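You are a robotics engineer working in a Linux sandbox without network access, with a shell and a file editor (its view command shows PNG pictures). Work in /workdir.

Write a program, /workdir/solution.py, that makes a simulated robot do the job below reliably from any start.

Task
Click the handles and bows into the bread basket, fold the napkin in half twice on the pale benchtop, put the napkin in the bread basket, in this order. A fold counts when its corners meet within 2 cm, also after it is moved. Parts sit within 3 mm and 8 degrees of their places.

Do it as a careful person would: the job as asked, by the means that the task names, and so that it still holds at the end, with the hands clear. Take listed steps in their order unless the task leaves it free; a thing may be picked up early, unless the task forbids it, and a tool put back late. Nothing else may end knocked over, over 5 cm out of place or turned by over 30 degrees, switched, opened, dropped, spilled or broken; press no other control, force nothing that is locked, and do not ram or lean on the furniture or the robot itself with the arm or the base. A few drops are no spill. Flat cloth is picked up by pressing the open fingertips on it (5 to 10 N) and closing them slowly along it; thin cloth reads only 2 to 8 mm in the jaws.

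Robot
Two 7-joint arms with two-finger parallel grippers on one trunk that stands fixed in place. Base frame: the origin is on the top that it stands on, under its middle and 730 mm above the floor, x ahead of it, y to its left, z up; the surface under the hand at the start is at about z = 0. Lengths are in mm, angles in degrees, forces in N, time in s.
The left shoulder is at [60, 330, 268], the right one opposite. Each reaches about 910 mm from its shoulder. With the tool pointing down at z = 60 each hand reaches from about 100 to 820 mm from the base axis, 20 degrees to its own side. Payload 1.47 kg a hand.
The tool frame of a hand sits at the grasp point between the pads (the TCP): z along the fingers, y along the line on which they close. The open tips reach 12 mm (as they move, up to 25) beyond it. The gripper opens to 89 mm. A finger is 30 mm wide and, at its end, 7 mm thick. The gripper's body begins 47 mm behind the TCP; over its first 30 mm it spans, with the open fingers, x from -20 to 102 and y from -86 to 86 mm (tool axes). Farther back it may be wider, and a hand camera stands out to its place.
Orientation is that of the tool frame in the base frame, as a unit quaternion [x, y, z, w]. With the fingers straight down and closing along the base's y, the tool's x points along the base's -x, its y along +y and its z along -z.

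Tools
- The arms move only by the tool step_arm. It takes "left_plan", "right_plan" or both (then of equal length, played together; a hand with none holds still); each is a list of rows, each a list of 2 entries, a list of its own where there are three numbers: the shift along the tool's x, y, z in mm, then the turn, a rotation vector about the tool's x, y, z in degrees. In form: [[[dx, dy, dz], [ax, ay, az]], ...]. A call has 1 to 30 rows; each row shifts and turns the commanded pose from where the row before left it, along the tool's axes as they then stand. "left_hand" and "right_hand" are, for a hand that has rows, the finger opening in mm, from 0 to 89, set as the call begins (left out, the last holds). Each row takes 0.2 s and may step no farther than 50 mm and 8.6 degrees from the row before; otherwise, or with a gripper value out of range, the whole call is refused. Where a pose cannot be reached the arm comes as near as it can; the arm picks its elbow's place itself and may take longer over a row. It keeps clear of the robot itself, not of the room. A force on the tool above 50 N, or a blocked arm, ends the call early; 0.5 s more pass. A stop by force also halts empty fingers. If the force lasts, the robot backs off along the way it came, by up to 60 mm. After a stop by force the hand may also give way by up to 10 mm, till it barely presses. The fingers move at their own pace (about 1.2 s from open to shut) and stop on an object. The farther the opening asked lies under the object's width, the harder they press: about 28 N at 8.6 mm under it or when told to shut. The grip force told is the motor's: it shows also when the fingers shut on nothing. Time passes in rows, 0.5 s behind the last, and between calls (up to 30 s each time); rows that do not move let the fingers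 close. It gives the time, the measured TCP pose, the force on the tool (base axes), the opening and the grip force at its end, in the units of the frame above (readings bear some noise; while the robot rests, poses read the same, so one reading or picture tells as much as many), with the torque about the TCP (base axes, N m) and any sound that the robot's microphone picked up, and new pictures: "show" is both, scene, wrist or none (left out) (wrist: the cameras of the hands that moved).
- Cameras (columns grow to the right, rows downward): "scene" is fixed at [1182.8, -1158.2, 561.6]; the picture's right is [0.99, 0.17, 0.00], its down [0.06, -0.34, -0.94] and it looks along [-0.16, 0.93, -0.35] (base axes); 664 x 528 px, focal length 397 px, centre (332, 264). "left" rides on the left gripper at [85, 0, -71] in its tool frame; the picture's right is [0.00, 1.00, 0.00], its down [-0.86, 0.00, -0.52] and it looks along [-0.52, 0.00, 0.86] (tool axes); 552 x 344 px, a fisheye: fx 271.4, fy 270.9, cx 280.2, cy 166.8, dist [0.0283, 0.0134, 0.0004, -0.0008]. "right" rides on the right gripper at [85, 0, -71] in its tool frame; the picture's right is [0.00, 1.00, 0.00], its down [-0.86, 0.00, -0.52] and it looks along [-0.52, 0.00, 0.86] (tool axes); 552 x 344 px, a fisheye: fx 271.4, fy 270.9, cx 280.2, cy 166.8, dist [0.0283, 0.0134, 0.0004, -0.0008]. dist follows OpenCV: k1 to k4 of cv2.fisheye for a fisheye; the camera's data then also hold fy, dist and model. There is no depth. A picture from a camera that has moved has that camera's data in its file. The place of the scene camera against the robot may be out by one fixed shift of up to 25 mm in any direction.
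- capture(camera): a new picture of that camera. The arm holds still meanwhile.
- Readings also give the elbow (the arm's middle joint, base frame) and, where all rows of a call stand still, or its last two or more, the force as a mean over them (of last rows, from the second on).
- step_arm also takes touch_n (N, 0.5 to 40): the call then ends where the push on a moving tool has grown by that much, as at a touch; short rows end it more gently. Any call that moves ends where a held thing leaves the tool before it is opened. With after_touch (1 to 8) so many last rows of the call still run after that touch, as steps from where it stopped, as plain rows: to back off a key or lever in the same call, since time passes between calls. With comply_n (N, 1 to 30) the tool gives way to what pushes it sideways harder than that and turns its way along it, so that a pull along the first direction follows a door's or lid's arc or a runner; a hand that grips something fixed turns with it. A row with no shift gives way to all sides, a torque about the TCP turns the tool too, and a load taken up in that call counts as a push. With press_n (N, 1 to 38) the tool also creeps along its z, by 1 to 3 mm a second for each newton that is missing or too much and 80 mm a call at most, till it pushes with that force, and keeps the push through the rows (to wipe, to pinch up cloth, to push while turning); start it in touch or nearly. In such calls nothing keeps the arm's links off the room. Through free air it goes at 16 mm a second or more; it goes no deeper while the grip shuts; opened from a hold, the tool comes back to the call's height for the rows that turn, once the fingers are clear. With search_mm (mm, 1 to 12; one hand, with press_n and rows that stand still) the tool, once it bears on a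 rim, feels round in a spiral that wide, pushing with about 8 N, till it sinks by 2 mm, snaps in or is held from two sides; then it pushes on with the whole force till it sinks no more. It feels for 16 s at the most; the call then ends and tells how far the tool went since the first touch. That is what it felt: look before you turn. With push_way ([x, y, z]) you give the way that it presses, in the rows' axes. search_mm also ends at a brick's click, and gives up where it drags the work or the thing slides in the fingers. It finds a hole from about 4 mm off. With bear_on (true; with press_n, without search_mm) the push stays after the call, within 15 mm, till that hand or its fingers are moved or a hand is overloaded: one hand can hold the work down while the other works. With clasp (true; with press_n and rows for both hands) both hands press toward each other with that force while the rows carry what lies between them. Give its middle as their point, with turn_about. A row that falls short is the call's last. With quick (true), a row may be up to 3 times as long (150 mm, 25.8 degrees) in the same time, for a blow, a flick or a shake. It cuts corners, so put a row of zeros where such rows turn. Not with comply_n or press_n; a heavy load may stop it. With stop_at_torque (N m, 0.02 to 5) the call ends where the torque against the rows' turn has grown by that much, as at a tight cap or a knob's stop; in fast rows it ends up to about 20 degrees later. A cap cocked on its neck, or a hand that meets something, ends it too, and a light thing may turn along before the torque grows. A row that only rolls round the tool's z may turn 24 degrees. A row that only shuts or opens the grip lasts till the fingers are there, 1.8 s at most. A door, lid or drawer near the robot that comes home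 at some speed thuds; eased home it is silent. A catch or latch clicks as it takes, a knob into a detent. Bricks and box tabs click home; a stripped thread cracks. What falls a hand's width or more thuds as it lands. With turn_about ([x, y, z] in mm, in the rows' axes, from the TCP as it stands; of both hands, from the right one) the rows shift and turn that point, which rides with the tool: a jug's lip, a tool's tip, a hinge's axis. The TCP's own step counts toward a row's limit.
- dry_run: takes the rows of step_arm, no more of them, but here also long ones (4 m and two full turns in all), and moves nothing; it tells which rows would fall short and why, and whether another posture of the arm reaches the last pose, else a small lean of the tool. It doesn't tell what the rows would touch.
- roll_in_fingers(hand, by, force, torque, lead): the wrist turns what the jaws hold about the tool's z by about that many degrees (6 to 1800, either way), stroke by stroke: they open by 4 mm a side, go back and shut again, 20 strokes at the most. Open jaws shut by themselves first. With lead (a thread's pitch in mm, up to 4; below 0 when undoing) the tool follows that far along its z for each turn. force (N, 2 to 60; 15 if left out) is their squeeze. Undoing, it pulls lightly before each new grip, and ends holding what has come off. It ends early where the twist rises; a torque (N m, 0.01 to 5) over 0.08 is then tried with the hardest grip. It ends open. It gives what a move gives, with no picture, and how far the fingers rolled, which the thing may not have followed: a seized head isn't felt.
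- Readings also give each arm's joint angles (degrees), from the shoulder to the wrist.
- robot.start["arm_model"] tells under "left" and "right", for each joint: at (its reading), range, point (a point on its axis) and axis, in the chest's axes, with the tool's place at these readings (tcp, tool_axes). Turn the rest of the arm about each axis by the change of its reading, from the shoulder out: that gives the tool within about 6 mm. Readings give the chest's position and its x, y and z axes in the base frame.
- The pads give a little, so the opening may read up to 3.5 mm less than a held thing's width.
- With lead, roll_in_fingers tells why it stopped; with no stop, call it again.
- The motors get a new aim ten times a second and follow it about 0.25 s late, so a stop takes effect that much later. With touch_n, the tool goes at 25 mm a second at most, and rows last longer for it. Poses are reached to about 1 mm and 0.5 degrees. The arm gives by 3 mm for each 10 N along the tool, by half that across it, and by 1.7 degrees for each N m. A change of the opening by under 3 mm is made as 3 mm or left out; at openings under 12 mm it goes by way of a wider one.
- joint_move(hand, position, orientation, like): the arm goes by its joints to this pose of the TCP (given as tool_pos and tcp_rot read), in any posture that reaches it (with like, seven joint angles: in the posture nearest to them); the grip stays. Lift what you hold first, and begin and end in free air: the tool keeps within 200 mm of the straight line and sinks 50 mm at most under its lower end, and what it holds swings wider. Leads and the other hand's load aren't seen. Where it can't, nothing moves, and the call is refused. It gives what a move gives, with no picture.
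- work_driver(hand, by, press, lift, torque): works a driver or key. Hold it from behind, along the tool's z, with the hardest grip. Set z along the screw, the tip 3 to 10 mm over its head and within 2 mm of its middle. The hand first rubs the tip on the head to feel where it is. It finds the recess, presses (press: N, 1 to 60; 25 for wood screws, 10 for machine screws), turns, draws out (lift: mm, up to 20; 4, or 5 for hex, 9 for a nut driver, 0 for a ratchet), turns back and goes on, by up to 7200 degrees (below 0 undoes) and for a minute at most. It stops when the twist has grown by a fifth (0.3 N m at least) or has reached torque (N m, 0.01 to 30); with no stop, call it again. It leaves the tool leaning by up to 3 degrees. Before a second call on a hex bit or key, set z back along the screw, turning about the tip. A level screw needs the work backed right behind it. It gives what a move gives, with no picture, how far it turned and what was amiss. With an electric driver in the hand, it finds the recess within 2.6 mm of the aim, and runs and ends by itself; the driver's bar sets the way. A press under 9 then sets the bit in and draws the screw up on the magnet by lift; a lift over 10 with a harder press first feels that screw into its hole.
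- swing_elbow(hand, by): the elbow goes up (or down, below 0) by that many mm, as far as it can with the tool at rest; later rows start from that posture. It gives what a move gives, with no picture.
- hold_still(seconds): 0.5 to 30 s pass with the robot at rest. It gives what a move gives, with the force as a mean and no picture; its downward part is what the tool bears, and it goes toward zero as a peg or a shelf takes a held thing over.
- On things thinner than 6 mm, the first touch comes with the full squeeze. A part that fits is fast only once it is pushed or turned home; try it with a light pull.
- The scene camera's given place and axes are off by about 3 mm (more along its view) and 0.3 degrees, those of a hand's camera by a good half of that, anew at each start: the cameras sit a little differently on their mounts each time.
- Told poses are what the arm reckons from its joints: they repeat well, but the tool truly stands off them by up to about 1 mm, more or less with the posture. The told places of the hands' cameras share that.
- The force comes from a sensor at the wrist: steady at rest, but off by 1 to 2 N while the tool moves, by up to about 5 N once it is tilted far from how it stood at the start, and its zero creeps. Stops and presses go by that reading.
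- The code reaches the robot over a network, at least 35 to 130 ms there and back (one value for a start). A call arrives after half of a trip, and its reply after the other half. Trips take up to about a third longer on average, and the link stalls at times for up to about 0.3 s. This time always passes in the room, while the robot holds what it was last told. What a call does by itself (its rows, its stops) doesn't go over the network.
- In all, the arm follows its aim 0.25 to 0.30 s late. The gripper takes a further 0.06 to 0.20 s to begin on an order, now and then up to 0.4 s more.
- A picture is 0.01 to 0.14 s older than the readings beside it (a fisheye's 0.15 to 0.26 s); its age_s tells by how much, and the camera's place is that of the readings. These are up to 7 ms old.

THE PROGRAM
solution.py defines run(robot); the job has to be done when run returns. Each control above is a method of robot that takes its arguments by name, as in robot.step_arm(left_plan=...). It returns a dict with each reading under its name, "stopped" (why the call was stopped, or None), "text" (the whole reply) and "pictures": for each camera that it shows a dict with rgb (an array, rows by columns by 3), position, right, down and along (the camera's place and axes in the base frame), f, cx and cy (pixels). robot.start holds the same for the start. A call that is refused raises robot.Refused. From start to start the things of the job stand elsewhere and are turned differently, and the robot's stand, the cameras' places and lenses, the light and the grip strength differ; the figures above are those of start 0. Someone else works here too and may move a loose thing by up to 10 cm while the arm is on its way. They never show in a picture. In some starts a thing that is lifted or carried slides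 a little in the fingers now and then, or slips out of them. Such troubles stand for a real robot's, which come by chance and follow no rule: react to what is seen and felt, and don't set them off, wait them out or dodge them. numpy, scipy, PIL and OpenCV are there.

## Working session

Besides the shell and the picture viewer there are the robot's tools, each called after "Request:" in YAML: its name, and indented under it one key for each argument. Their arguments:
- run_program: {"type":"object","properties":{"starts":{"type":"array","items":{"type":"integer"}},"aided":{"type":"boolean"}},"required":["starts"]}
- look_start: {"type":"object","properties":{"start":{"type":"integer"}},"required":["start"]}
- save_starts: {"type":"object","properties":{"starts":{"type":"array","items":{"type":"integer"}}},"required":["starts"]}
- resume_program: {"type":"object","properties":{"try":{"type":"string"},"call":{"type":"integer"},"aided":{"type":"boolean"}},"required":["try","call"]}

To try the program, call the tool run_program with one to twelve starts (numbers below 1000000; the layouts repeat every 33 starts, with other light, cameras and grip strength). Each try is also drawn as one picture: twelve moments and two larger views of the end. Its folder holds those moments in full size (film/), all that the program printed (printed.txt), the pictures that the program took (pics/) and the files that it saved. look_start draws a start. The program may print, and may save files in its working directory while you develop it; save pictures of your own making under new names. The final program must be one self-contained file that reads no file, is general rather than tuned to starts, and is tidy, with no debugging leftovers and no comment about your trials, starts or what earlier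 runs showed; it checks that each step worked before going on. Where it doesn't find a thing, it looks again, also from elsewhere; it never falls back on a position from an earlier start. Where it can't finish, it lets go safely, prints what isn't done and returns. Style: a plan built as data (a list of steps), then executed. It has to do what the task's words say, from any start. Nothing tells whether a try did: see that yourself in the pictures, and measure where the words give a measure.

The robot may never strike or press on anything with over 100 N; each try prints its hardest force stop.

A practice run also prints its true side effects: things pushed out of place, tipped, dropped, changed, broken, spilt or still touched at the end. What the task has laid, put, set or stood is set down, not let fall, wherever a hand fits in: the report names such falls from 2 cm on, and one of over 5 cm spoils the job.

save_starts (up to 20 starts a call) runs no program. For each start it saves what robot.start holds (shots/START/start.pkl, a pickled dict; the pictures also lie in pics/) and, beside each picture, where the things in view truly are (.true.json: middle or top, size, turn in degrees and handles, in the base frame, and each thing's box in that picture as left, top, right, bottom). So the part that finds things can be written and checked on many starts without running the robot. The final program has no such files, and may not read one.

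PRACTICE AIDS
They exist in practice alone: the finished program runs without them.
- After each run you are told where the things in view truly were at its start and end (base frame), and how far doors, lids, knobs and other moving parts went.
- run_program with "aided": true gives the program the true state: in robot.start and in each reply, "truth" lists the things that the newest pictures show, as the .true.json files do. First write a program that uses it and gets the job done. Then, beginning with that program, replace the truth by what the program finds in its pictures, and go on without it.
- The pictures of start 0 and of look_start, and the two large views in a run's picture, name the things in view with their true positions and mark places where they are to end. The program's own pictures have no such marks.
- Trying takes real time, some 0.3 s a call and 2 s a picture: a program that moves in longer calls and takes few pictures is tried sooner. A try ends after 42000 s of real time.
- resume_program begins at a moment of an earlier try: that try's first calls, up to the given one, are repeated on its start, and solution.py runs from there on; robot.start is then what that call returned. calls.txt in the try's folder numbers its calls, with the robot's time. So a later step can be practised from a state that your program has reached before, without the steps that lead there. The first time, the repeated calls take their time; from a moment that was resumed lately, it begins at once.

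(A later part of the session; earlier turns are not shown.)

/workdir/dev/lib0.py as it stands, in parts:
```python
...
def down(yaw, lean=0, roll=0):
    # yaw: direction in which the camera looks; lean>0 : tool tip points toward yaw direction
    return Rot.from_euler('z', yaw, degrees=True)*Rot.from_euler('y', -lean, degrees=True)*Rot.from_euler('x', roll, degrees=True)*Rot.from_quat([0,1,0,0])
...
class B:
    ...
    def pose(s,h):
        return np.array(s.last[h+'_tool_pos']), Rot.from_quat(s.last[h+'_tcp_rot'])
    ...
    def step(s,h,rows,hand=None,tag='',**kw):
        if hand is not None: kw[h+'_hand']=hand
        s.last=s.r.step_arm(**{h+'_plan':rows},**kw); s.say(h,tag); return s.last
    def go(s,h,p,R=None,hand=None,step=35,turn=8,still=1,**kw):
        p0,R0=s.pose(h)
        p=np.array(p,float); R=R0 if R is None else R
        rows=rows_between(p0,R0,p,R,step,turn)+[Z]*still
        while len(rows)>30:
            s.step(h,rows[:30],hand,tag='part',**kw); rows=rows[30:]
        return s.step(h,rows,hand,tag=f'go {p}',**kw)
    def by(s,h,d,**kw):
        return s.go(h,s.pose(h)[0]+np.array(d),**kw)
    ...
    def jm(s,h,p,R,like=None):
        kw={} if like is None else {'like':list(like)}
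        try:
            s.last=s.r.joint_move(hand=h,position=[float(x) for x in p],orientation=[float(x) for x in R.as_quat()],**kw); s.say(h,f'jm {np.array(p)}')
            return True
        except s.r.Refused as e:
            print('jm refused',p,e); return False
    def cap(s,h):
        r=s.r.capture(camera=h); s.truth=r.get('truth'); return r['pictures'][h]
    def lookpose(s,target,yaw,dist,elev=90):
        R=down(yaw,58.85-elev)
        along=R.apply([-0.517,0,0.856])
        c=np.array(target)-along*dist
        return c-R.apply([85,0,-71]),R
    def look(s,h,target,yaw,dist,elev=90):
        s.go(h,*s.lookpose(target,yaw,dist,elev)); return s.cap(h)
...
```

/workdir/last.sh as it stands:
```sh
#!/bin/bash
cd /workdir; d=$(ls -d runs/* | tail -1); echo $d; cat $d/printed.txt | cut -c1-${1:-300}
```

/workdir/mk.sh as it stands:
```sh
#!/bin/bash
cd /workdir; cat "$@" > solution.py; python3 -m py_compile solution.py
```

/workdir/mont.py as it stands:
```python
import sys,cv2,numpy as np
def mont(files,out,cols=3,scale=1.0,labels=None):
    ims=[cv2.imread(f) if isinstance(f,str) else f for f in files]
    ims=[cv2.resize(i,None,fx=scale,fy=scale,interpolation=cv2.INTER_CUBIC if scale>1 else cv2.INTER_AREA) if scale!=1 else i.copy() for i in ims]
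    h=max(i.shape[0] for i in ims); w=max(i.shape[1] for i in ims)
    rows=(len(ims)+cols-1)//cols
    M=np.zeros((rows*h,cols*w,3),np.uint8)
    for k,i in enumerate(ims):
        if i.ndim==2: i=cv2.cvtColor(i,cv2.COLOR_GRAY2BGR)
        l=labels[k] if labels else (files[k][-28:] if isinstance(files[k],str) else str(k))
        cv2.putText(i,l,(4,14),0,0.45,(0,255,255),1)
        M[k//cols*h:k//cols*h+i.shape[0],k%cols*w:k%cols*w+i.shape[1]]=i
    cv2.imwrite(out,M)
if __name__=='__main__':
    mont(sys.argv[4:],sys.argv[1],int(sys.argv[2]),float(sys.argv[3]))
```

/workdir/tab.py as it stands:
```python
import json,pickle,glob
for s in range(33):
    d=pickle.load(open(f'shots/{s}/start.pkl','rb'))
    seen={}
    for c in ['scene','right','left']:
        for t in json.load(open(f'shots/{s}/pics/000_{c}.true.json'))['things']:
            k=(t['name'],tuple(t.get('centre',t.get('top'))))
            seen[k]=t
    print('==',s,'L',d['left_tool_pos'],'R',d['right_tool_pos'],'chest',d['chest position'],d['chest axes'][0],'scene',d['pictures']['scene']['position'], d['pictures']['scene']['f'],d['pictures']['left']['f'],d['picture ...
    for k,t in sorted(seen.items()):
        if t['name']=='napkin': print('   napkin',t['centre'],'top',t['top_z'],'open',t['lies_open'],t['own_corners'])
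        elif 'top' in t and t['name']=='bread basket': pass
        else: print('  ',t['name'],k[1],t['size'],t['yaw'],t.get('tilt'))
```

```bash
cd /workdir; cat >> dev/lib0.py <<'E'
    def nap(s,cam='scene'):
        s.cap(cam)
        for t in s.truth:
            if t['name']=='napkin':
                c=np.array(t['own_corners']); print('   NAPKIN',c.astype(int).tolist(),'open',t['lies_open'],'top',t['top_z'],'sides',np.linalg.norm(c-np.roll(c,-1,0),axis=1), {k:v for k,v in t.items() if k not in('name','centre','corners','own_corners','lies_open','top_z','box')}); return c
    def pinch(s,h,xy,yaw,w=36,lean=0,f=7):
        s.go(h,[xy[0],xy[1],90],down(yaw,lean),hand=w)
        s.go(h,[xy[0],xy[1],40],step=20)
        s.go(h,[xy[0],xy[1],15],step=2,touch_n=4)
        s.step(h,[Z]*3,press_n=f)
        s.step(h,[Z]*6,hand=0,press_n=f)
E
cat > dev/e4.py <<'E'
def run(robot):
    b=B(robot); h='right'
    b.go('left',[400,400,300],down(0))
    b.look(h,[350,-160,10],0,300,85); c=b.nap(h)
    b.look(h,[470,-130,10],0,170,85)
    b.look(h,[230,-170,10],0,170,85)
    d=c[0]-c[2]; d/=np.linalg.norm(d)
    p=c[0]-d*18+[0,5,0]
    b.pinch(h,p,0); b.cap(h)
    b.by(h,[0,0,60],step=15); b.nap(h)
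    b.go(h,[400,-150,250],step=25); b.nap()
    b.go(h,[400,-150,420],step=25); b.nap()
    b.jm('left',*b.lookpose([400,-150,230],-90,380,15)); b.nap('left')
    for i in range(3):
        p,R=b.pose(h); b.go(h,p,down(-45*(i+1))); b.nap('left')
E
./mk.sh dev/lib0.py dev/e4.py
```

```text
(no output)
```

Request:
run_program:
  starts: [0]
  aided: true

```text
start 0: the program ran to its end; ended at 40 s after 28 calls; force stops 0; side effects: bb cloth is still touched; picture: runs/011_start0/film.png
truly, at the start (base frame, mm): rope handle middle [727.0, -399.0, 44.0], turned 127.0 degrees; rope handle middle [697.0, -359.0, 44.0], turned 127.0 degrees; twine bow middle [600.0, -175.0, 10.0], turned -1.0 degrees; twine bow middle [540.0, -291.0, 14.0], turned -55.0 degrees; twine bow middle [633.0, -356.0, 19.0], turned -54.0 degrees; napkin middle [361.0, -149.0, 13.0], its own corners [[512.0, -134.0, 2.0], [431.0, -145.0, 1.0], [192.0, -148.0, 1.0], [344.0, -217.0, 1.0]], 29% lying open; pale benchtop top [276.0, -247.0, 0.0], turned 135.0 degrees; bread basket top [187.0, 103.0, 5.0], turned 135.0 degrees; handle board middle [661.0, -311.0, 11.0], turned 127.0 degrees; wound flower pot middle [283.0, -657.0, 38.0], turned 135.0 degrees; bread basket middle [187.0, 103.0, 23.0], turned 135.0 degrees
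truly, at the end (base frame, mm): rope handle middle [727.0, -399.0, 44.0], turned 127.0 degrees; rope handle middle [697.0, -359.0, 44.0], turned 127.0 degrees; twine bow middle [600.0, -175.0, 10.0], turned -1.0 degrees; twine bow middle [540.0, -291.0, 14.0], turned -55.0 degrees; twine bow middle [633.0, -356.0, 19.0], turned -54.0 degrees; napkin middle [379.0, -129.0, 213.0], its own corners [[411.0, -158.0, 407.0], [346.0, -151.0, 143.0], [398.0, -95.0, 7.0], [387.0, -167.0, 156.0]], 11% lying open; pale benchtop top [276.0, -247.0, 0.0], turned 135.0 degrees; bread basket top [187.0, 103.0, 5.0], turned 135.0 degrees; bread basket middle [187.0, 103.0, 23.0], turned 135.0 degrees
s much as was asked; the
 r t 17.7 pos [494.6, -129.3, 25.2] F [-1.1, 0.4, 7.5] open 36.3 grip 1.7 M [0.18, 0.07, 0.01] stop 
 r t 24.3 pos [495.1, -129.1, 25.7] F [-1.4, 0.3, 8.0] open 2.7 grip 6.2 M [0.02, 0.07, 0.0] stop 
go [ 495.1 -129.1   85.7] r t 26.0 pos [493.7, -130.1, 82.3] F [0.1, -0.1, -0.3] open 2.7 grip 5.6 M [0.02, 0.03, 0.0] stop 
   NAPKIN [[508, -131, 69], [432, -145, 1], [192, -148, 1], [344, -216, 2]] open 0.28 top 81.0 sides [102.9 240.  166.5 196.5] {}
go [ 400. -150.  250.] r t 28.4 pos [399.5, -149.1, 249.2] F [-0.2, -0.1, -0.1] open 2.7 grip 5.0 M [0.01, -0.03, 0.0] stop 
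   NAPKIN [[414, -150, 237], [446, -155, 1], [190, -151, 1], [350, -165, 1]] open 0.23 top 240.0 sides [238.2 256.  160.6 245. ] {}
go [ 400. -150.  420.] r t 30.7 pos [400.3, -150.2, 420.3] F [-0.1, 0.0, -0.5] open 2.7 grip 5.1 M [-0.01, -0.01, 0.0] stop 
   NAPKIN [[414, -151, 407], [410, -225, 167], [361, -66, 15], [392, -213, 163]] open 0.13 top 410.0 sides [251.2 225.4 210.9 252.7] {}
jm [400.  106.5 336.2] l t 36.6 pos [400.3, 106.5, 336.0] F [0.1, 0.1, 0.1] open 88.8 grip 0.0 M [0.01, 0.0, -0.01] stop 
   NAPKIN [[414, -151, 407], [405, -214, 159], [355, -77, 13], [387, -208, 160]] open 0.15 top 410.0 sides [256.  206.4 199.5 254.9] {}
go [ 400.2 -150.3  420. ] r t 38.5 pos [400.7, -150.1, 420.0] F [-0.5, -0.2, -0.3] open 2.7 grip 5.7 M [0.02, -0.06, 0.0] stop 
     ["right hand out of reach, approached as far as the arm can: row 6 (row 6: the arm would meet the robot's body; short by 0.0 mm and 8.0 degrees)"]
   NAPKIN [[412, -158, 407], [343, -147, 143], [404, -104, 7], [384, -165, 156]] open 0.11 top 410.0 sides [273.1 155.1 162.2 252.7] {}
go [ 400.7 -150.1  420. ] r t 39.3 pos [400.2, -150.0, 420.0] F [-0.2, 0.0, -0.2] open 2.7 grip 5.9 M [0.0, -0.04, 0.0] stop 
     ["right hand out of reach, approached as far as the arm can: row 1 (row 1: the arm would meet the robot's body; short by 0.0 mm and 8.0 degrees)"]
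   NAPKIN [[411, -158, 407], [346, -147, 142], [404, -95, 7], [385, -166, 156]] open 0.12 top 410.0 sides [273.1 155.9 166.1 252.5] {}
go [ 400.2 -150.   420. ] r t 40.2 pos [400.3, -150.0, 420.0] F [-0.2, -0.1, -0.2] open 2.7 grip 5.6 M [0.01, -0.03, 0.0] stop 
     ["right hand out of reach, approached as far as the arm can: row 1 (row 1: the arm would meet the robot's body; short by 0.0 mm and 8.0 degrees)"]
   NAPKIN [[411, -158, 407], [346, -151, 143], [398, -95, 7], [387, -167, 156]] open 0.11 top 410.0 sides [272.  156.  165.8 252.3] {}
```

```bash
cd /workdir; ./last.sh | head -12; d=$(ls -d runs/* | tail -1); python3 mont.py v/a.png 3 1.1 $(ls $d/pics/*_{right,left}.png | grep -v /000_ | sort)
```

```text
runs/011_start0
go [400. 400. 300.] l t 3.2 pos [399.2, 400.0, 299.6] F [-0.1, 0.0, 0.1] open 88.8 grip 0.1 M [-0.01, -0.01, 0.0] stop 
go [ 369.  -160.   207.7] r t 5.7 pos [368.7, -160.2, 207.5] F [-0.7, -0.1, -0.1] open 88.8 grip 0.1 M [0.0, -0.09, 0.0] stop 
   NAPKIN [[512, -134, 2], [431, -145, 1], [192, -148, 1], [344, -217, 1]] open 0.29 top 44.0 sides [ 81.7 239.  166.9 187.4] {}
go [ 500.2 -130.    78.2] r t 7.8 pos [500.7, -130.4, 77.6] F [-0.6, 0.2, -0.3] open 88.8 grip 0.0 M [-0.03, -0.05, 0.02] stop 
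go [ 260.2 -170.    78.2] r t 10.1 pos [259.4, -168.4, 78.3] F [-0.6, -0.2, -0.2] open 88.8 grip 0.1 M [0.02, -0.07, -0.01] stop 
go [ 494.  -129.8   90. ] r t 12.4 pos [495.0, -130.5, 89.1] F [-0.1, 0.1, 0.1] open 35.9 grip 0.1 M [-0.01, -0.01, 0.0] stop 
go [ 494.  -129.8   40. ] r t 13.8 pos [493.9, -129.6, 40.3] F [0.0, 0.1, 0.1] open 35.9 grip 0.1 M [-0.02, -0.01, -0.01] stop 
go [ 494.  -129.8   15. ] r t 16.4 pos [494.7, -129.6, 25.7] F [-0.3, -0.1, 0.9] open 35.9 grip 0.1 M [0.03, -0.01, 0.01] stop 11 (right hand): the force on the tool changed by as much as was asked; the
 r t 17.7 pos [494.6, -129.3, 25.2] F [-1.1, 0.4, 7.5] open 36.3 grip 1.7 M [0.18, 0.07, 0.01] stop 
 r t 24.3 pos [495.1, -129.1, 25.7] F [-1.4, 0.3, 8.0] open 2.7 grip 6.2 M [0.02, 0.07, 0.0] stop 
go [ 495.1 -129.1   85.7] r t 26.0 pos [493.7, -130.1, 82.3] F [0.1, -0.1, -0.3] open 2.7 grip 5.6 M [0.02, 0.03, 0.0] stop 
```

View /workdir/v/a.png

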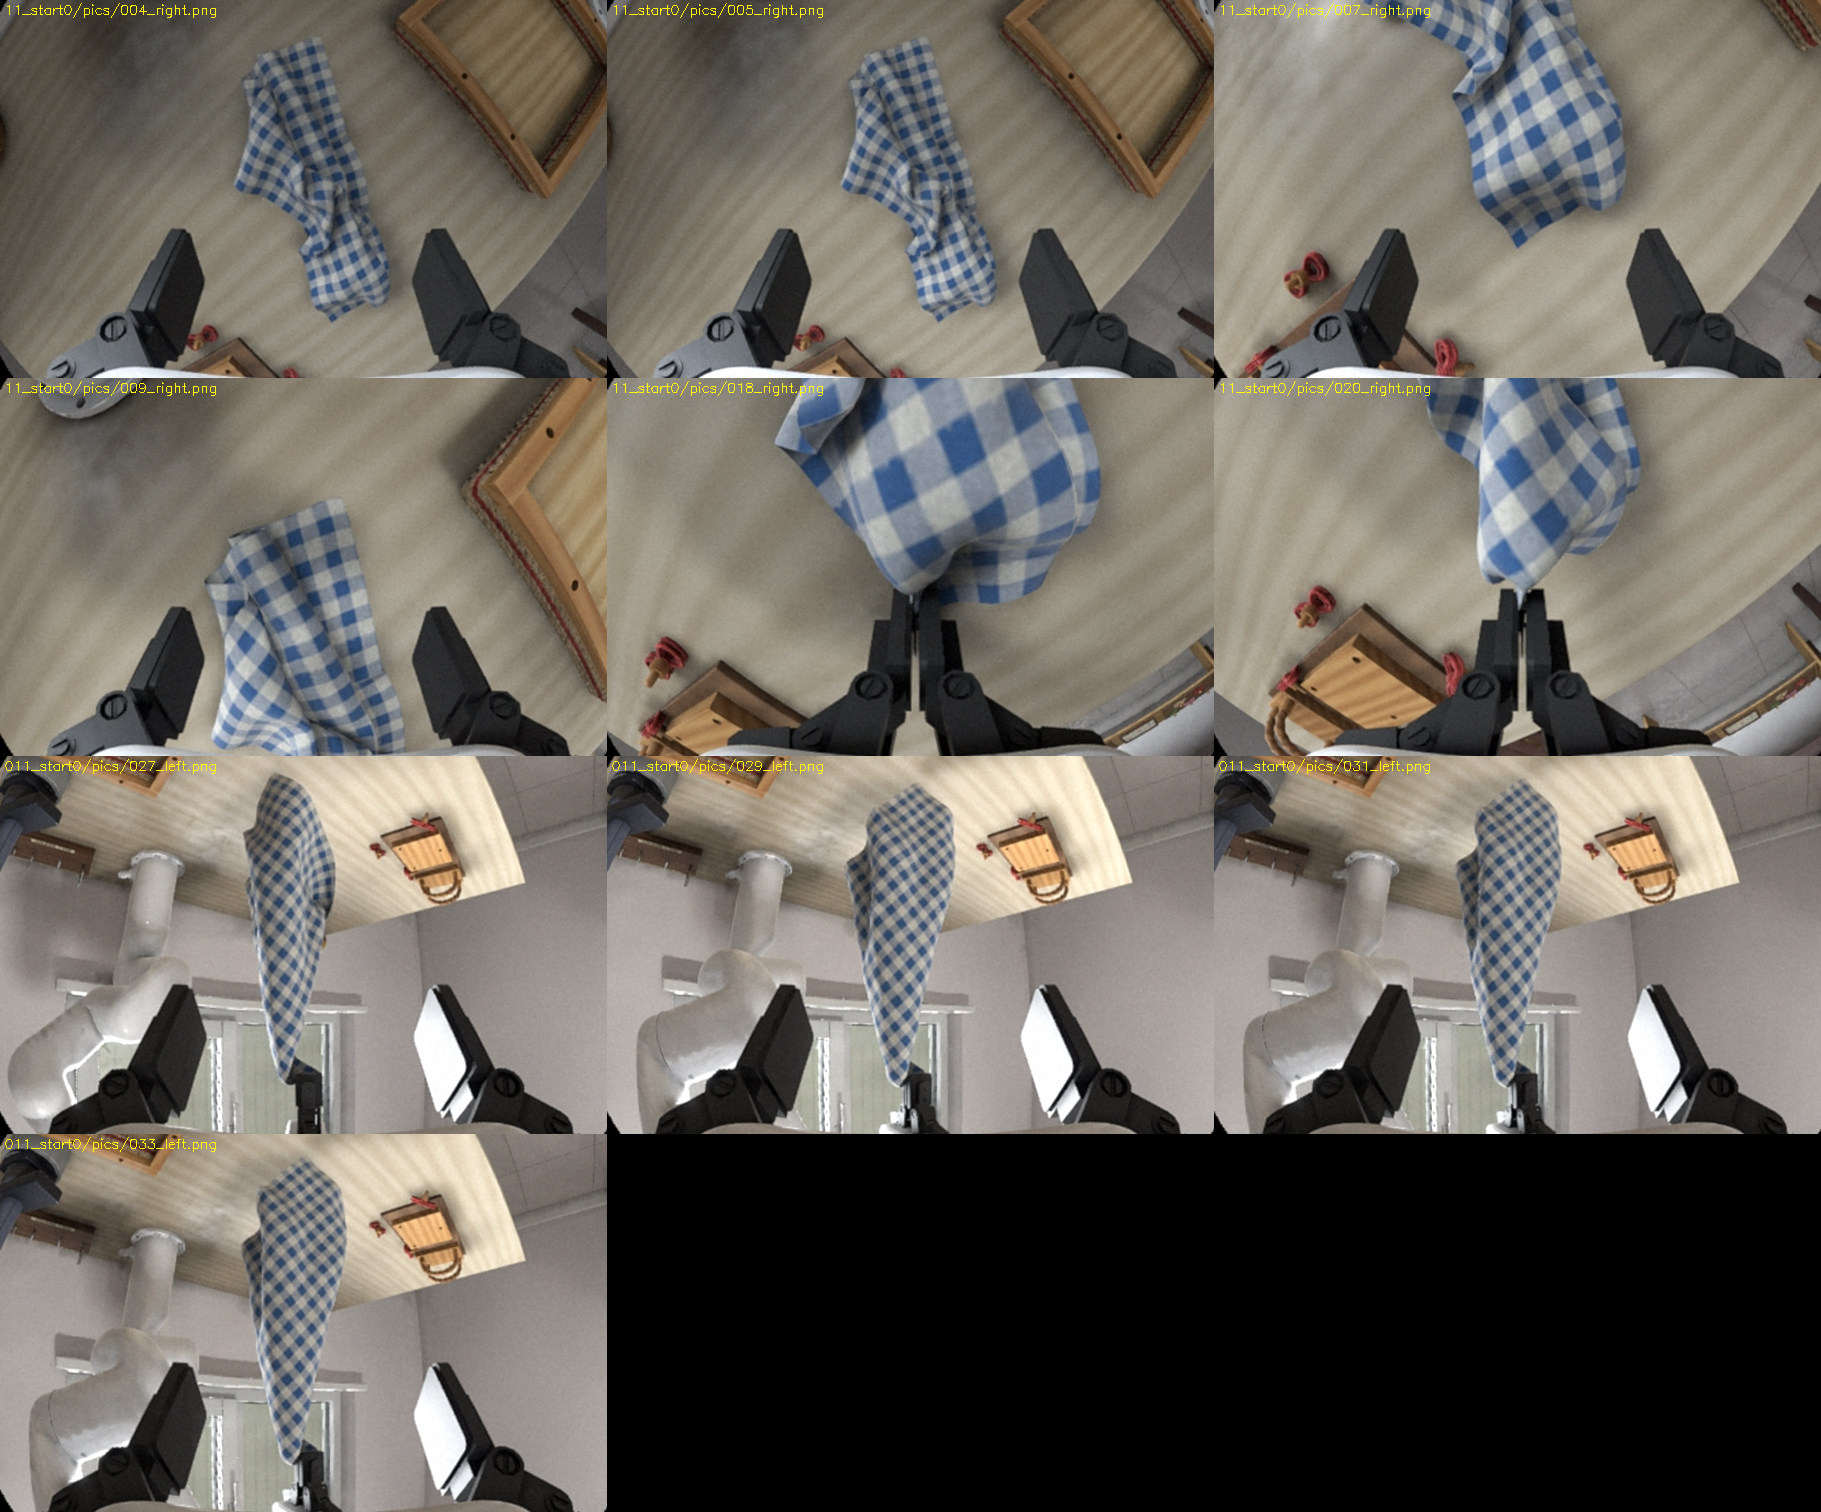

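```bash
cd /workdir
cat > dev/kin.py <<'E'
class Kin:
    def __init__(s, model, chest):
        s.at=np.radians(model['at']); s.range=np.radians(model['range'])
        s.point=np.array(model['point'])+chest; s.axis=np.array(model['axis'],float); s.axis/=np.linalg.norm(s.axis,axis=1)[:,None]
        s.tcp=np.array(model['tcp'])+chest; s.R=Rot.from_matrix(np.array(model['tool_axes']).T).as_matrix()
        s.base=s.point[0,:2]
    def fk(s,q):
        Rs=Rot.from_rotvec(s.axis*(q-s.at)[:,None]).as_matrix()
        R=np.eye(3); t=np.zeros(3); P=np.empty((7,3)); A=np.empty((7,3))
        for i in range(7):
            P[i]=R@s.point[i]+t; A[i]=R@s.axis[i]
            t=t+R@(s.point[i]-Rs[i]@s.point[i]); R=R@Rs[i]
        return R@s.tcp+t,R@s.R,P,A
if __name__=='__main__':
    d=pickle.load(open('shots/0/start.pkl','rb'))
    for h in ['left','right']:
        k=Kin(d['arm_model'][h],np.array(d['chest position']))
        for q in [[0,0,0,90,0,90,0],[30,0,0,90,0,90,0],[0,20,0,90,0,70,0],[0,0,0,90,0,90,90],[0,0,0,90,0,60,0],[0,0,0,90,30,90,0],[0,0,30,90,0,90,0]]:
            p,R,P,A=k.fk(np.radians(q)); print(h,q,p,'x',R[:,0],'z',R[:,2],'elbow',P[3],'wrist',P[5])
E
cat dev/lib0.py dev/kin.py | python3 -
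```

```text
left [0, 0, 0, 90, 0, 90, 0] [531.  330.1 391.6] x [1. 0. 0.] z [ 0. -0. -1.] elbow [112.5 330.1 560.9] wrist [455.  330.1 638.4]
left [30, 0, 0, 90, 0, 90, 0] [467.9  94.6 391.6] x [ 0.9 -0.5  0. ] z [-0. -0. -1.] elbow [105.5 303.9 560.9] wrist [402.1 132.6 638.4]
left [0, 20, 0, 90, 0, 70, 0] [633.9 330.1 234.1] x [1. 0. 0.] z [ 0. -0. -1.] elbow [209.6 330.1 525.2] wrist [557.9 330.1 480.9]
left [0, 0, 0, 90, 0, 90, 90] [531.  330.1 391.6] x [-0.  1. -0.] z [ 0. -0. -1.] elbow [112.5 330.1 560.9] wrist [455.  330.1 638.4]
left [0, 0, 0, 90, 0, 60, 0] [644.2 330.1 462.6] x [0.9 0.  0.5] z [ 0.5 -0.  -0.9] elbow [112.5 330.1 560.9] wrist [455.  330.1 638.4]
left [0, 0, 0, 90, 30, 90, 0] [531.  206.7 424.6] x [1. 0. 0.] z [ 0.  -0.5 -0.9] elbow [112.5 330.1 560.9] wrist [455.  330.1 638.4]
left [0, 0, 30, 90, 0, 90, 0] [467.9  94.6 391.6] x [ 0.9 -0.5  0. ] z [ 0. -0. -1.] elbow [105.5 303.9 560.9] wrist [402.1 132.6 638.4]
right [0, 0, 0, 90, 0, 90, 0] [ 531.  -329.8  391.6] x [1. 0. 0.] z [ 0.  0. -1.] elbow [ 112.4 -329.9  560.8] wrist [ 455.  -329.9  638.4]
right [30, 0, 0, 90, 0, 90, 0] [467.9 -94.3 391.6] x [0.9 0.5 0. ] z [ 0.  0. -1.] elbow [ 105.4 -303.7  560.8] wrist [ 402.1 -132.4  638.4]
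right [0, 20, 0, 90, 0, 70, 0] [ 634.  -329.9  234.2] x [ 1. -0.  0.] z [ 0.  0. -1.] elbow [ 209.5 -329.9  525.2] wrist [ 557.9 -329.9  481. ]
right [0, 0, 0, 90, 0, 90, 90] [ 531.  -329.9  391.6] x [ 0. -1. -0.] z [ 0.  0. -1.] elbow [ 112.4 -329.9  560.8] wrist [ 455.  -329.9  638.4]
right [0, 0, 0, 90, 0, 60, 0] [ 644.2 -329.9  462.7] x [ 0.9 -0.   0.5] z [ 0.5  0.  -0.9] elbow [ 112.4 -329.9  560.8] wrist [ 455.  -329.9  638.4]
right [0, 0, 0, 90, 30, 90, 0] [ 531.  -206.4  424.7] x [ 1. -0.  0.] z [ 0.   0.5 -0.9] elbow [ 112.4 -329.9  560.8] wrist [ 455.  -329.9  638.4]
right [0, 0, 30, 90, 0, 90, 0] [467.9 -94.3 391.6] x [0.9 0.5 0. ] z [ 0.  0. -1.] elbow [ 105.4 -303.7  560.8] wrist [ 402.1 -132.4  638.4]
```

```bash
cd /workdir; cat > dev/kin.py <<'E'
class Kin:
    def __init__(s, model, chest):
        s.at=np.radians(model['at']); s.range=np.radians(model['range'])
        s.point=np.array(model['point'])+chest; s.axis=np.array(model['axis'],float); s.axis/=np.linalg.norm(s.axis,axis=1)[:,None]
        s.tcp=np.array(model['tcp'])+chest; s.R=Rot.from_matrix(np.array(model['tool_axes']).T).as_matrix()
        s.base=s.point[0,:2]; s.sign=np.sign(s.axis[0,2])
    def fk(s,q):
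        Rs=Rot.from_rotvec(s.axis*(q-s.at)[:,None]).as_matrix()
        R=np.eye(3); t=np.zeros(3); P=np.empty((7,3)); A=np.empty((7,3))
        for i in range(7):
            P[i]=R@s.point[i]+t; A[i]=R@s.axis[i]
            t=t+R@(s.point[i]-Rs[i]@s.point[i]); R=R@Rs[i]
        return R@s.tcp+t,R@s.R,P,A
    def ik(s,p,R,margin=4):
        M=R.as_matrix(); w=np.array(p)-247*M[:,2]; d=w[:2]-s.base
        az=np.arctan2(d[1],d[0]); roll=(az-np.arctan2(M[1,0],M[0,0])+np.pi)%(2*np.pi)-np.pi
        q=np.array([s.sign*az,0.1,0,1.8,0,1.1,s.sign*roll])
        lo=s.range[:,0]+np.radians(margin); hi=s.range[:,1]-np.radians(margin); lo[3]=np.radians(28)
        for i in range(40):
            t,Rm,P,A=s.fk(q)
            e=np.r_[p-t,200*Rot.from_matrix(M@Rm.T).as_rotvec()]
            if np.abs(e).max()<0.5: return np.degrees(q)
            J=np.vstack([np.cross(A,t-P).T,200*A.T])*[1,1,.4,1,1,1,1]
            dq=J.T@np.linalg.solve(J@J.T+100*np.eye(6),e)*[1,1,.4,1,1,1,1]
            q=np.clip(q+dq/max(1,np.abs(dq).max()/0.5),lo,hi)
        return None
class K(B):
    def __init__(s,robot,model=None):
        B.__init__(s,robot); st=robot.start
        s.kin={h:Kin((model or st['arm_model'])[h],np.array(st['chest position'])) for h in('left','right')}
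    def az(s,h,p):
        d=np.array(p[:2])-s.kin[h].base; return np.degrees(np.arctan2(d[1],d[0]))
    def jk(s,h,p,R):
        q=s.kin[h].ik(np.array(p,float),R)
        if q is None: print('no ik',p); return False
        return s.jm(h,p,R,q.tolist())
    def near(s,p): return min(s.kin,key=lambda h:np.linalg.norm(s.kin[h].base-p[:2]))
    def park(s,h):
        b=s.kin[h].base; a=np.radians(50 if h=='left' else -50)
        return s.jk(h,[b[0]+330*np.cos(a),b[1]+330*np.sin(a),330],down(np.degrees(a)+180))
E
cat > dev/e5.py <<'E'
def run(robot):
    b=K(robot); b.verbose=False
    T=list(robot.start['truth']); log=[]
    def get(n): return [t for t in T if t['name']==n and 'centre' in t]
    def shot(h,tag,target,dyaw,dist,elev):
        p,R=b.lookpose(target,b.az(h,target)+180+dyaw,dist,elev)
        if np.linalg.norm(b.pose(h)[0]-p)<200 and (b.pose(h)[1].inv()*R).magnitude()<1.7 and log and log[-1]['hand']==h: b.go(h,p,R,step=45,turn=8.5,still=2)
        elif not b.jk(h,p,R): return
        pic=b.cap(h); log.append(dict(tag=tag,hand=h,pic=pic,truth=b.truth,pose=b.pose(h))); T.extend(b.truth)
    b.park('left'); b.park('right')
    hd=np.array(get('rope handle')[0]['centre']); h=b.near(hd)
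    nap=get('napkin')[0]['centre']
    shot(h,'napkin',nap,0,330,90)
    bows=list({tuple(t['centre']) for t in get('twine bow')})
    bd=get('handle board')[0]['centre'] if get('handle board') else np.mean(bows+[hd],0)
    shot(h,'board',bd,0,330,90); shot(h,'board',bd,0,290,70)
    for c in bows:
        shot(h,'bow',c,0,190,88); shot(h,'bow',c,40,190,65)
    bk=get('bread basket')[0]['centre']
    shot(h,'basket',bk,0,350,88)
    pickle.dump(log,open('log.pkl','wb'))
E
./mk.sh dev/lib0.py dev/kin.py dev/e5.py
```

```text
(no output)
```

Request:
run_program:
  starts: [1,4,13,14,19,21]
  aided: true

```text
start 1: the program ran to its end; ended at 27 s after 20 calls; force stops 0; side effects: none; picture: runs/012_start1/film.png
truly, at the start (base frame, mm): rope handle middle [719.0, -404.0, 44.0], turned 119.0 degrees; rope handle middle [695.0, -361.0, 44.0], turned 119.0 degrees; twine bow middle [545.0, -286.0, 14.0], turned 119.0 degrees; twine bow middle [703.0, -241.0, 11.0], turned 103.0 degrees; twine bow middle [639.0, -184.0, 19.0], turned -156.0 degrees; napkin middle [316.0, -242.0, 14.0], its own corners [[454.0, -189.0, 1.0], [399.0, -233.0, 1.0], [161.0, -260.0, 2.0], [320.0, -299.0, 1.0]], 25% lying open; pale benchtop top [276.0, -247.0, 0.0], turned 135.0 degrees; bread basket top [187.0, 103.0, 5.0], turned 135.0 degrees; bread basket middle [187.0, 103.0, 23.0], turned 135.0 degrees; handle board middle [665.0, -308.0, 11.0], turned 119.0 degrees; wound flower pot middle [283.0, -657.0, 38.0], turned 135.0 degrees
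truly, at the end (base frame, mm): rope handle middle [719.0, -404.0, 44.0], turned 119.0 degrees; rope handle middle [695.0, -361.0, 44.0], turned 119.0 degrees; twine bow middle [545.0, -286.0, 14.0], turned 119.0 degrees; twine bow middle [703.0, -241.0, 11.0], turned 103.0 degrees; twine bow middle [639.0, -184.0, 19.0], turned -156.0 degrees; napkin middle [316.0, -242.0, 14.0], its own corners [[454.0, -189.0, 1.0], [399.0, -233.0, 1.0], [161.0, -260.0, 2.0], [320.0, -299.0, 1.0]], 25% lying open; pale benchtop top [276.0, -247.0, 0.0], turned 135.0 degrees; bread basket top [187.0, 103.0, 5.0], turned 135.0 degrees; bread basket middle [187.0, 103.0, 23.0], turned 135.0 degrees
no ik [ 281.8 -253.7  239.3]

start 4: the program ran to its end; ended at 26 s after 20 calls; force stops 0; side effects: none; picture: runs/012_start4/film.png
truly, at the start (base frame, mm): rope handle middle [410.0, -567.0, 44.0], turned 91.0 degrees; rope handle middle [409.0, -517.0, 44.0], turned 91.0 degrees; twine bow middle [339.0, -362.0, 17.0], turned -45.0 degrees; twine bow middle [473.0, -417.0, 19.0], turned -103.0 degrees; twine bow middle [445.0, -322.0, 19.0], turned -47.0 degrees; napkin middle [241.0, -151.0, 15.0], its own corners [[370.0, -219.0, 1.0], [311.0, -204.0, 1.0], [131.0, -47.0, 1.0], [212.0, -187.0, 7.0]], 24% lying open; pale benchtop top [170.0, -120.0, 0.0], turned 90.0 degrees; bread basket top [355.0, 190.0, 5.0], turned 90.0 degrees; handle board middle [408.0, -457.0, 11.0], turned 91.0 degrees; bread basket middle [355.0, 190.0, 23.0], turned 90.0 degrees
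truly, at the end (base frame, mm): rope handle middle [410.0, -567.0, 44.0], turned 91.0 degrees; rope handle middle [409.0, -517.0, 44.0], turned 91.0 degrees; twine bow middle [339.0, -362.0, 17.0], turned -45.0 degrees; twine bow middle [473.0, -417.0, 19.0], turned -103.0 degrees; twine bow middle [445.0, -322.0, 19.0], turned -47.0 degrees; napkin middle [241.0, -151.0, 15.0], its own corners [[370.0, -219.0, 1.0], [311.0, -204.0, 1.0], [131.0, -47.0, 1.0], [212.0, -187.0, 7.0]], 24% lying open; pale benchtop top [170.0, -120.0, 0.0], turned 90.0 degrees; bread basket top [355.0, 190.0, 5.0], turned 90.0 degrees; bread basket middle [355.0, 190.0, 23.0], turned 90.0 degrees
no ik [ 215.3 -176.4  240.3]
     ['right hand out of reach, approached as far as the arm can: row 4 (row 4: joint 4 at its end (1 is at the shoulder); short by 11.0 mm and 2.0 degrees)']

start 13: the program ran to its end; ended at 33 s after 22 calls; force stops 0; side effects: none; picture: runs/012_start13/film.png
truly, at the start (base frame, mm): rope handle middle [762.0, -318.0, 44.0], turned 160.0 degrees; rope handle middle [714.0, -302.0, 44.0], turned 160.0 degrees; twine bow middle [643.0, -343.0, 18.0], turned 46.0 degrees; twine bow middle [622.0, -232.0, 25.0], turned 160.0 degrees; twine bow middle [538.0, -259.0, 20.0], turned -121.0 degrees; napkin middle [331.0, -230.0, 14.0], its own corners [[470.0, -168.0, 1.0], [417.0, -215.0, 1.0], [173.0, -256.0, 1.0], [355.0, -283.0, 1.0]], 26% lying open; pale benchtop top [276.0, -247.0, 0.0], turned 135.0 degrees; bread basket top [187.0, 103.0, 5.0], turned 135.0 degrees; bread basket middle [187.0, 103.0, 23.0], turned 135.0 degrees
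truly, at the end (base frame, mm): rope handle middle [762.0, -318.0, 44.0], turned 160.0 degrees; rope handle middle [714.0, -302.0, 44.0], turned 160.0 degrees; twine bow middle [643.0, -343.0, 18.0], turned 46.0 degrees; twine bow middle [622.0, -232.0, 25.0], turned 160.0 degrees; twine bow middle [538.0, -259.0, 20.0], turned -121.0 degrees; napkin middle [331.0, -230.0, 14.0], its own corners [[470.0, -168.0, 1.0], [417.0, -215.0, 1.0], [173.0, -256.0, 1.0], [355.0, -283.0, 1.0]], 26% lying open; pale benchtop top [276.0, -247.0, 0.0], turned 135.0 degrees; bread basket top [187.0, 103.0, 5.0], turned 135.0 degrees; bread basket middle [187.0, 103.0, 23.0], turned 135.0 degrees
     ['the right forearm leant on something, up to 130 N', 'hardest press of base, trunk or arm so far: 130 N']
     ['hardest press of base, trunk or arm so far: 130 N']
     ['hardest press of base, trunk or arm so far: 130 N']
     ['hardest press of base, trunk or arm so far: 130 N']
     ['hardest press of base, trunk or arm so far: 130 N']
     ['hardest press of base, trunk or arm so far: 130 N']
     ['hardest press of base, trunk or arm so far: 130 N']
     ['hardest press of base, trunk or arm so far: 130 N']
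     ['hardest press of base, trunk or arm so far: 130 N']
     ['hardest press of base, trunk or arm so far: 130 N']

start 14: the program ran to its end; ended at 27 s after 21 calls; force stops 0; side effects: pressed on window with the arm or base; picture: runs/012_start14/film.png
truly, at the start (base frame, mm): rope handle middle [344.0, -665.0, 44.0], turned 103.0 degrees; rope handle middle [332.0, -616.0, 44.0], turned 103.0 degrees; twine bow middle [238.0, -565.0, 14.0], turned -91.0 degrees; twine bow middle [249.0, -427.0, 10.0], turned -38.0 degrees; twine bow middle [326.0, -433.0, 19.0], turned 169.0 degrees; napkin middle [72.0, -180.0, 13.0], its own corners [[213.0, -233.0, 9.0], [148.0, -230.0, 1.0], [-28.0, -67.0, 1.0], [51.0, -247.0, 1.0]], 30% lying open; pale benchtop top [70.0, -220.0, 0.0], turned 90.0 degrees; bread basket top [255.0, 90.0, 5.0], turned 90.0 degrees; bread basket middle [255.0, 90.0, 23.0], turned 90.0 degrees; lantern foot middle [-215.0, -665.0, 83.0], turned 90.0 degrees; handle board middle [319.0, -558.0, 11.0], turned 103.0 degrees
truly, at the end (base frame, mm): rope handle middle [344.0, -665.0, 44.0], turned 103.0 degrees; rope handle middle [332.0, -616.0, 44.0], turned 103.0 degrees; twine bow middle [238.0, -565.0, 14.0], turned -91.0 degrees; twine bow middle [249.0, -427.0, 10.0], turned -38.0 degrees; twine bow middle [326.0, -433.0, 19.0], turned 169.0 degrees; napkin middle [72.0, -180.0, 13.0], its own corners [[213.0, -233.0, 9.0], [148.0, -230.0, 1.0], [-28.0, -67.0, 1.0], [51.0, -247.0, 1.0]], 30% lying open; pale benchtop top [70.0, -220.0, 0.0], turned 90.0 degrees; bread basket top [255.0, 90.0, 5.0], turned 90.0 degrees; bread basket middle [255.0, 90.0, 23.0], turned 90.0 degrees
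jm refused [  69.1 -216.   238.3] it found no way there; nothing moved
     ["right hand out of reach, approached as far as the arm can: row 4 (row 4: the arm would meet the robot's body; short by 30.0 mm and 4.0 degrees)"]
     ['right hand out of reach, approached as far as the arm can: row 3 (row 3: joint 4 at its end (1 is at the shoulder); short by 37.0 mm and 6.0 degrees)', 'the right forearm leant on something, up to 351 N', 'hardest press of base, trunk or arm so far: 350 N']
     ['the right forearm leant on something, up to 223 N', 'hardest press of base, trunk or arm so far: 350 N']
     ['right hand out of reach, approached as far as the arm can: row 4 (row 4: joint 2, 4 at its end (1 is at the shoulder); short by 6.0 mm and 7.0 degrees)', 'the right forearm leant on something, up to 41 N', 'hardest press of base, trunk or arm so far: 350 N']
     ['hardest press of base, trunk or arm so far: 350 N']
     ['hardest press of base, trunk or arm so far: 350 N']

start 19: the program ran to its end; ended at 28 s after 20 calls; force stops 0; side effects: none; picture: runs/012_start19/film.png
truly, at the start (base frame, mm): rope handle middle [322.0, -180.0, 44.0], turned 78.0 degrees; rope handle middle [333.0, -131.0, 44.0], turned 78.0 degrees; twine bow middle [301.0, 18.0, 14.0], turned -92.0 degrees; twine bow middle [361.0, -110.0, 19.0], turned 147.0 degrees; twine bow middle [421.0, -29.0, 16.0], turned 45.0 degrees; napkin middle [229.0, 179.0, 15.0], its own corners [[383.0, 175.0, 1.0], [290.0, 179.0, 1.0], [80.0, 221.0, 1.0], [237.0, 121.0, 1.0]], 27% lying open; pale benchtop top [120.0, 230.0, 0.0], turned 90.0 degrees; bread basket top [305.0, 540.0, 5.0], turned 90.0 degrees; handle board middle [345.0, -72.0, 11.0], turned 78.0 degrees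; bread basket middle [305.0, 540.0, 23.0], turned 90.0 degrees
truly, at the end (base frame, mm): rope handle middle [322.0, -180.0, 44.0], turned 78.0 degrees; rope handle middle [333.0, -131.0, 44.0], turned 78.0 degrees; twine bow middle [301.0, 18.0, 14.0], turned -92.0 degrees; twine bow middle [361.0, -110.0, 19.0], turned 147.0 degrees; twine bow middle [421.0, -29.0, 16.0], turned 45.0 degrees; napkin middle [229.0, 179.0, 15.0], its own corners [[383.0, 175.0, 1.0], [290.0, 179.0, 1.0], [80.0, 221.0, 1.0], [237.0, 121.0, 1.0]], 27% lying open; pale benchtop top [120.0, 230.0, 0.0], turned 90.0 degrees; bread basket top [305.0, 540.0, 5.0], turned 90.0 degrees; handle board middle [345.0, -72.0, 11.0], turned 78.0 degrees; bread basket middle [305.0, 540.0, 23.0], turned 90.0 degrees
no ik [297.5 513.5 269.4]

start 21: the program ran to its end; ended at 30 s after 22 calls; force stops 0; side effects: pressed on wally- with the arm or base; picture: runs/012_start21/film.png
truly, at the start (base frame, mm): rope handle middle [721.0, -419.0, 44.0], turned 123.0 degrees; rope handle middle [694.0, -377.0, 44.0], turned 123.0 degrees; twine bow middle [679.0, -242.0, 14.0], turned 102.0 degrees; twine bow middle [641.0, -202.0, 19.0], turned -123.0 degrees; twine bow middle [579.0, -267.0, 25.0], turned 123.0 degrees; napkin middle [323.0, -200.0, 12.0], its own corners [[467.0, -168.0, 1.0], [403.0, -208.0, 2.0], [153.0, -213.0, 2.0], [344.0, -256.0, 1.0]], 28% lying open; pale benchtop top [276.0, -247.0, 0.0], turned 135.0 degrees; bread basket top [187.0, 103.0, 5.0], turned 135.0 degrees; wound flower pot middle [283.0, -657.0, 38.0], turned 135.0 degrees; bread basket middle [187.0, 103.0, 23.0], turned 135.0 degrees
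truly, at the end (base frame, mm): rope handle middle [721.0, -419.0, 44.0], turned 123.0 degrees; rope handle middle [694.0, -377.0, 44.0], turned 123.0 degrees; twine bow middle [679.0, -242.0, 14.0], turned 102.0 degrees; twine bow middle [641.0, -202.0, 19.0], turned -123.0 degrees; twine bow middle [579.0, -267.0, 25.0], turned 123.0 degrees; napkin middle [323.0, -200.0, 12.0], its own corners [[467.0, -168.0, 1.0], [403.0, -208.0, 2.0], [153.0, -213.0, 2.0], [344.0, -256.0, 1.0]], 28% lying open; pale benchtop top [276.0, -247.0, 0.0], turned 135.0 degrees; bread basket top [187.0, 103.0, 5.0], turned 135.0 degrees; bread basket middle [187.0, 103.0, 23.0], turned 135.0 degrees
     ['the right forearm leant on something, up to 385 N', 'hardest press of base, trunk or arm so far: 364 N']
     ['hardest press of base, trunk or arm so far: 364 N']
     ['hardest press of base, trunk or arm so far: 364 N']
     ['hardest press of base, trunk or arm so far: 364 N']
     ['hardest press of base, trunk or arm so far: 364 N']
     ['hardest press of base, trunk or arm so far: 364 N']
     ['hardest press of base, trunk or arm so far: 364 N']
     ['hardest press of base, trunk or arm so far: 364 N']
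     ['hardest press of base, trunk or arm so far: 364 N']
     ['hardest press of base, trunk or arm so far: 364 N']
```

```bash
cd /workdir; for d in $(ls -d runs/* | tail -6); do echo $d $(stat -c %y $d/solution.py | cut -c12-19) $(stat -c %y $d/film.png | cut -c12-19); cat $d/printed.txt; done
```

```text
runs/012_start1 09:51:49 00:00:00
no ik [ 281.8 -253.7  239.3]
runs/012_start13 09:51:50 00:00:00
     ['the right forearm leant on something, up to 130 N', 'hardest press of base, trunk or arm so far: 130 N']
     ['hardest press of base, trunk or arm so far: 130 N']
     ['hardest press of base, trunk or arm so far: 130 N']
     ['hardest press of base, trunk or arm so far: 130 N']
     ['hardest press of base, trunk or arm so far: 130 N']
     ['hardest press of base, trunk or arm so far: 130 N']
     ['hardest press of base, trunk or arm so far: 130 N']
     ['hardest press of base, trunk or arm so far: 130 N']
     ['hardest press of base, trunk or arm so far: 130 N']
     ['hardest press of base, trunk or arm so far: 130 N']
runs/012_start14 09:51:51 00:00:00
jm refused [  69.1 -216.   238.3] it found no way there; nothing moved
     ["right hand out of reach, approached as far as the arm can: row 4 (row 4: the arm would meet the robot's body; short by 30.0 mm and 4.0 degrees)"]
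     ['right hand out of reach, approached as far as the arm can: row 3 (row 3: joint 4 at its end (1 is at the shoulder); short by 37.0 mm and 6.0 degrees)', 'the right forearm leant on something, up to 351 N', 'hardest press of base, trunk or arm so far: 350 N']
     ['the right forearm leant on something, up to 223 N', 'hardest press of base, trunk or arm so far: 350 N']
     ['right hand out of reach, approached as far as the arm can: row 4 (row 4: joint 2, 4 at its end (1 is at the shoulder); short by 6.0 mm and 7.0 degrees)', 'the right forearm leant on something, up to 41 N', 'hardest press of base, trunk or arm so far: 350 N']
     ['hardest press of base, trunk or arm so far: 350 N']
     ['hardest press of base, trunk or arm so far: 350 N']
runs/012_start19 09:51:50 00:00:00
no ik [297.5 513.5 269.4]
runs/012_start21 09:51:51 00:00:00
     ['the right forearm leant on something, up to 385 N', 'hardest press of base, trunk or arm so far: 364 N']
     ['hardest press of base, trunk or arm so far: 364 N']
     ['hardest press of base, trunk or arm so far: 364 N']
     ['hardest press of base, trunk or arm so far: 364 N']
     ['hardest press of base, trunk or arm so far: 364 N']
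     ['hardest press of base, trunk or arm so far: 364 N']
     ['hardest press of base, trunk or arm so far: 364 N']
     ['hardest press of base, trunk or arm so far: 364 N']
     ['hardest press of base, trunk or arm so far: 364 N']
     ['hardest press of base, trunk or arm so far: 364 N']
runs/012_start4 09:51:51 00:00:00
no ik [ 215.3 -176.4  240.3]
     ['right hand out of reach, approached as far as the arm can: row 4 (row 4: joint 4 at its end (1 is at the shoulder); short by 11.0 mm and 2.0 degrees)']
```

```bash
cd /workdir; ls runs/012_start21/film; cat runs/012_start21/calls.txt | tr '\n' ';'; python3 - <<'E'
import sys; sys.path.insert(0,'.')
import cv2,glob
from mont import mont
fs=sorted(glob.glob('runs/012_start21/film/*'))[:12:1]
mont([cv2.imread(f)[200:528,0:400] for f in fs[:8]]+[cv2.imread(f)[0:328,0:400] for f in sorted(glob.glob('runs/012_start14/film/*'))[3:7]],'v/a.png',4,1.0)
E
```

```text
00_0s.png
01_0s.png
02_7s.png
03_7s.png
04_13s.png
05_13s.png
06_18s.png
07_18s.png
08_25s.png
09_25s.png
10_30s.png
11_30s.png
1 3.6 s joint_move;2 7.3 s joint_move;3 10.6 s joint_move;4 10.7 s capture;5 12.7 s joint_move;6 12.8 s capture;7 14.4 s step_arm;8 14.4 s capture;9 16.2 s step_arm;10 16.3 s capture;11 18.5 s step_arm;12 18.6 s capture;13 20.6 s step_arm;14 20.6 s capture;15 22.8 s step_arm;16 22.9 s capture;17 25.1 s step_arm;18 25.1 s capture;19 27.4 s step_arm;20 27.4 s capture;21 29.9 s joint_move;22 29.9 s capture;
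```

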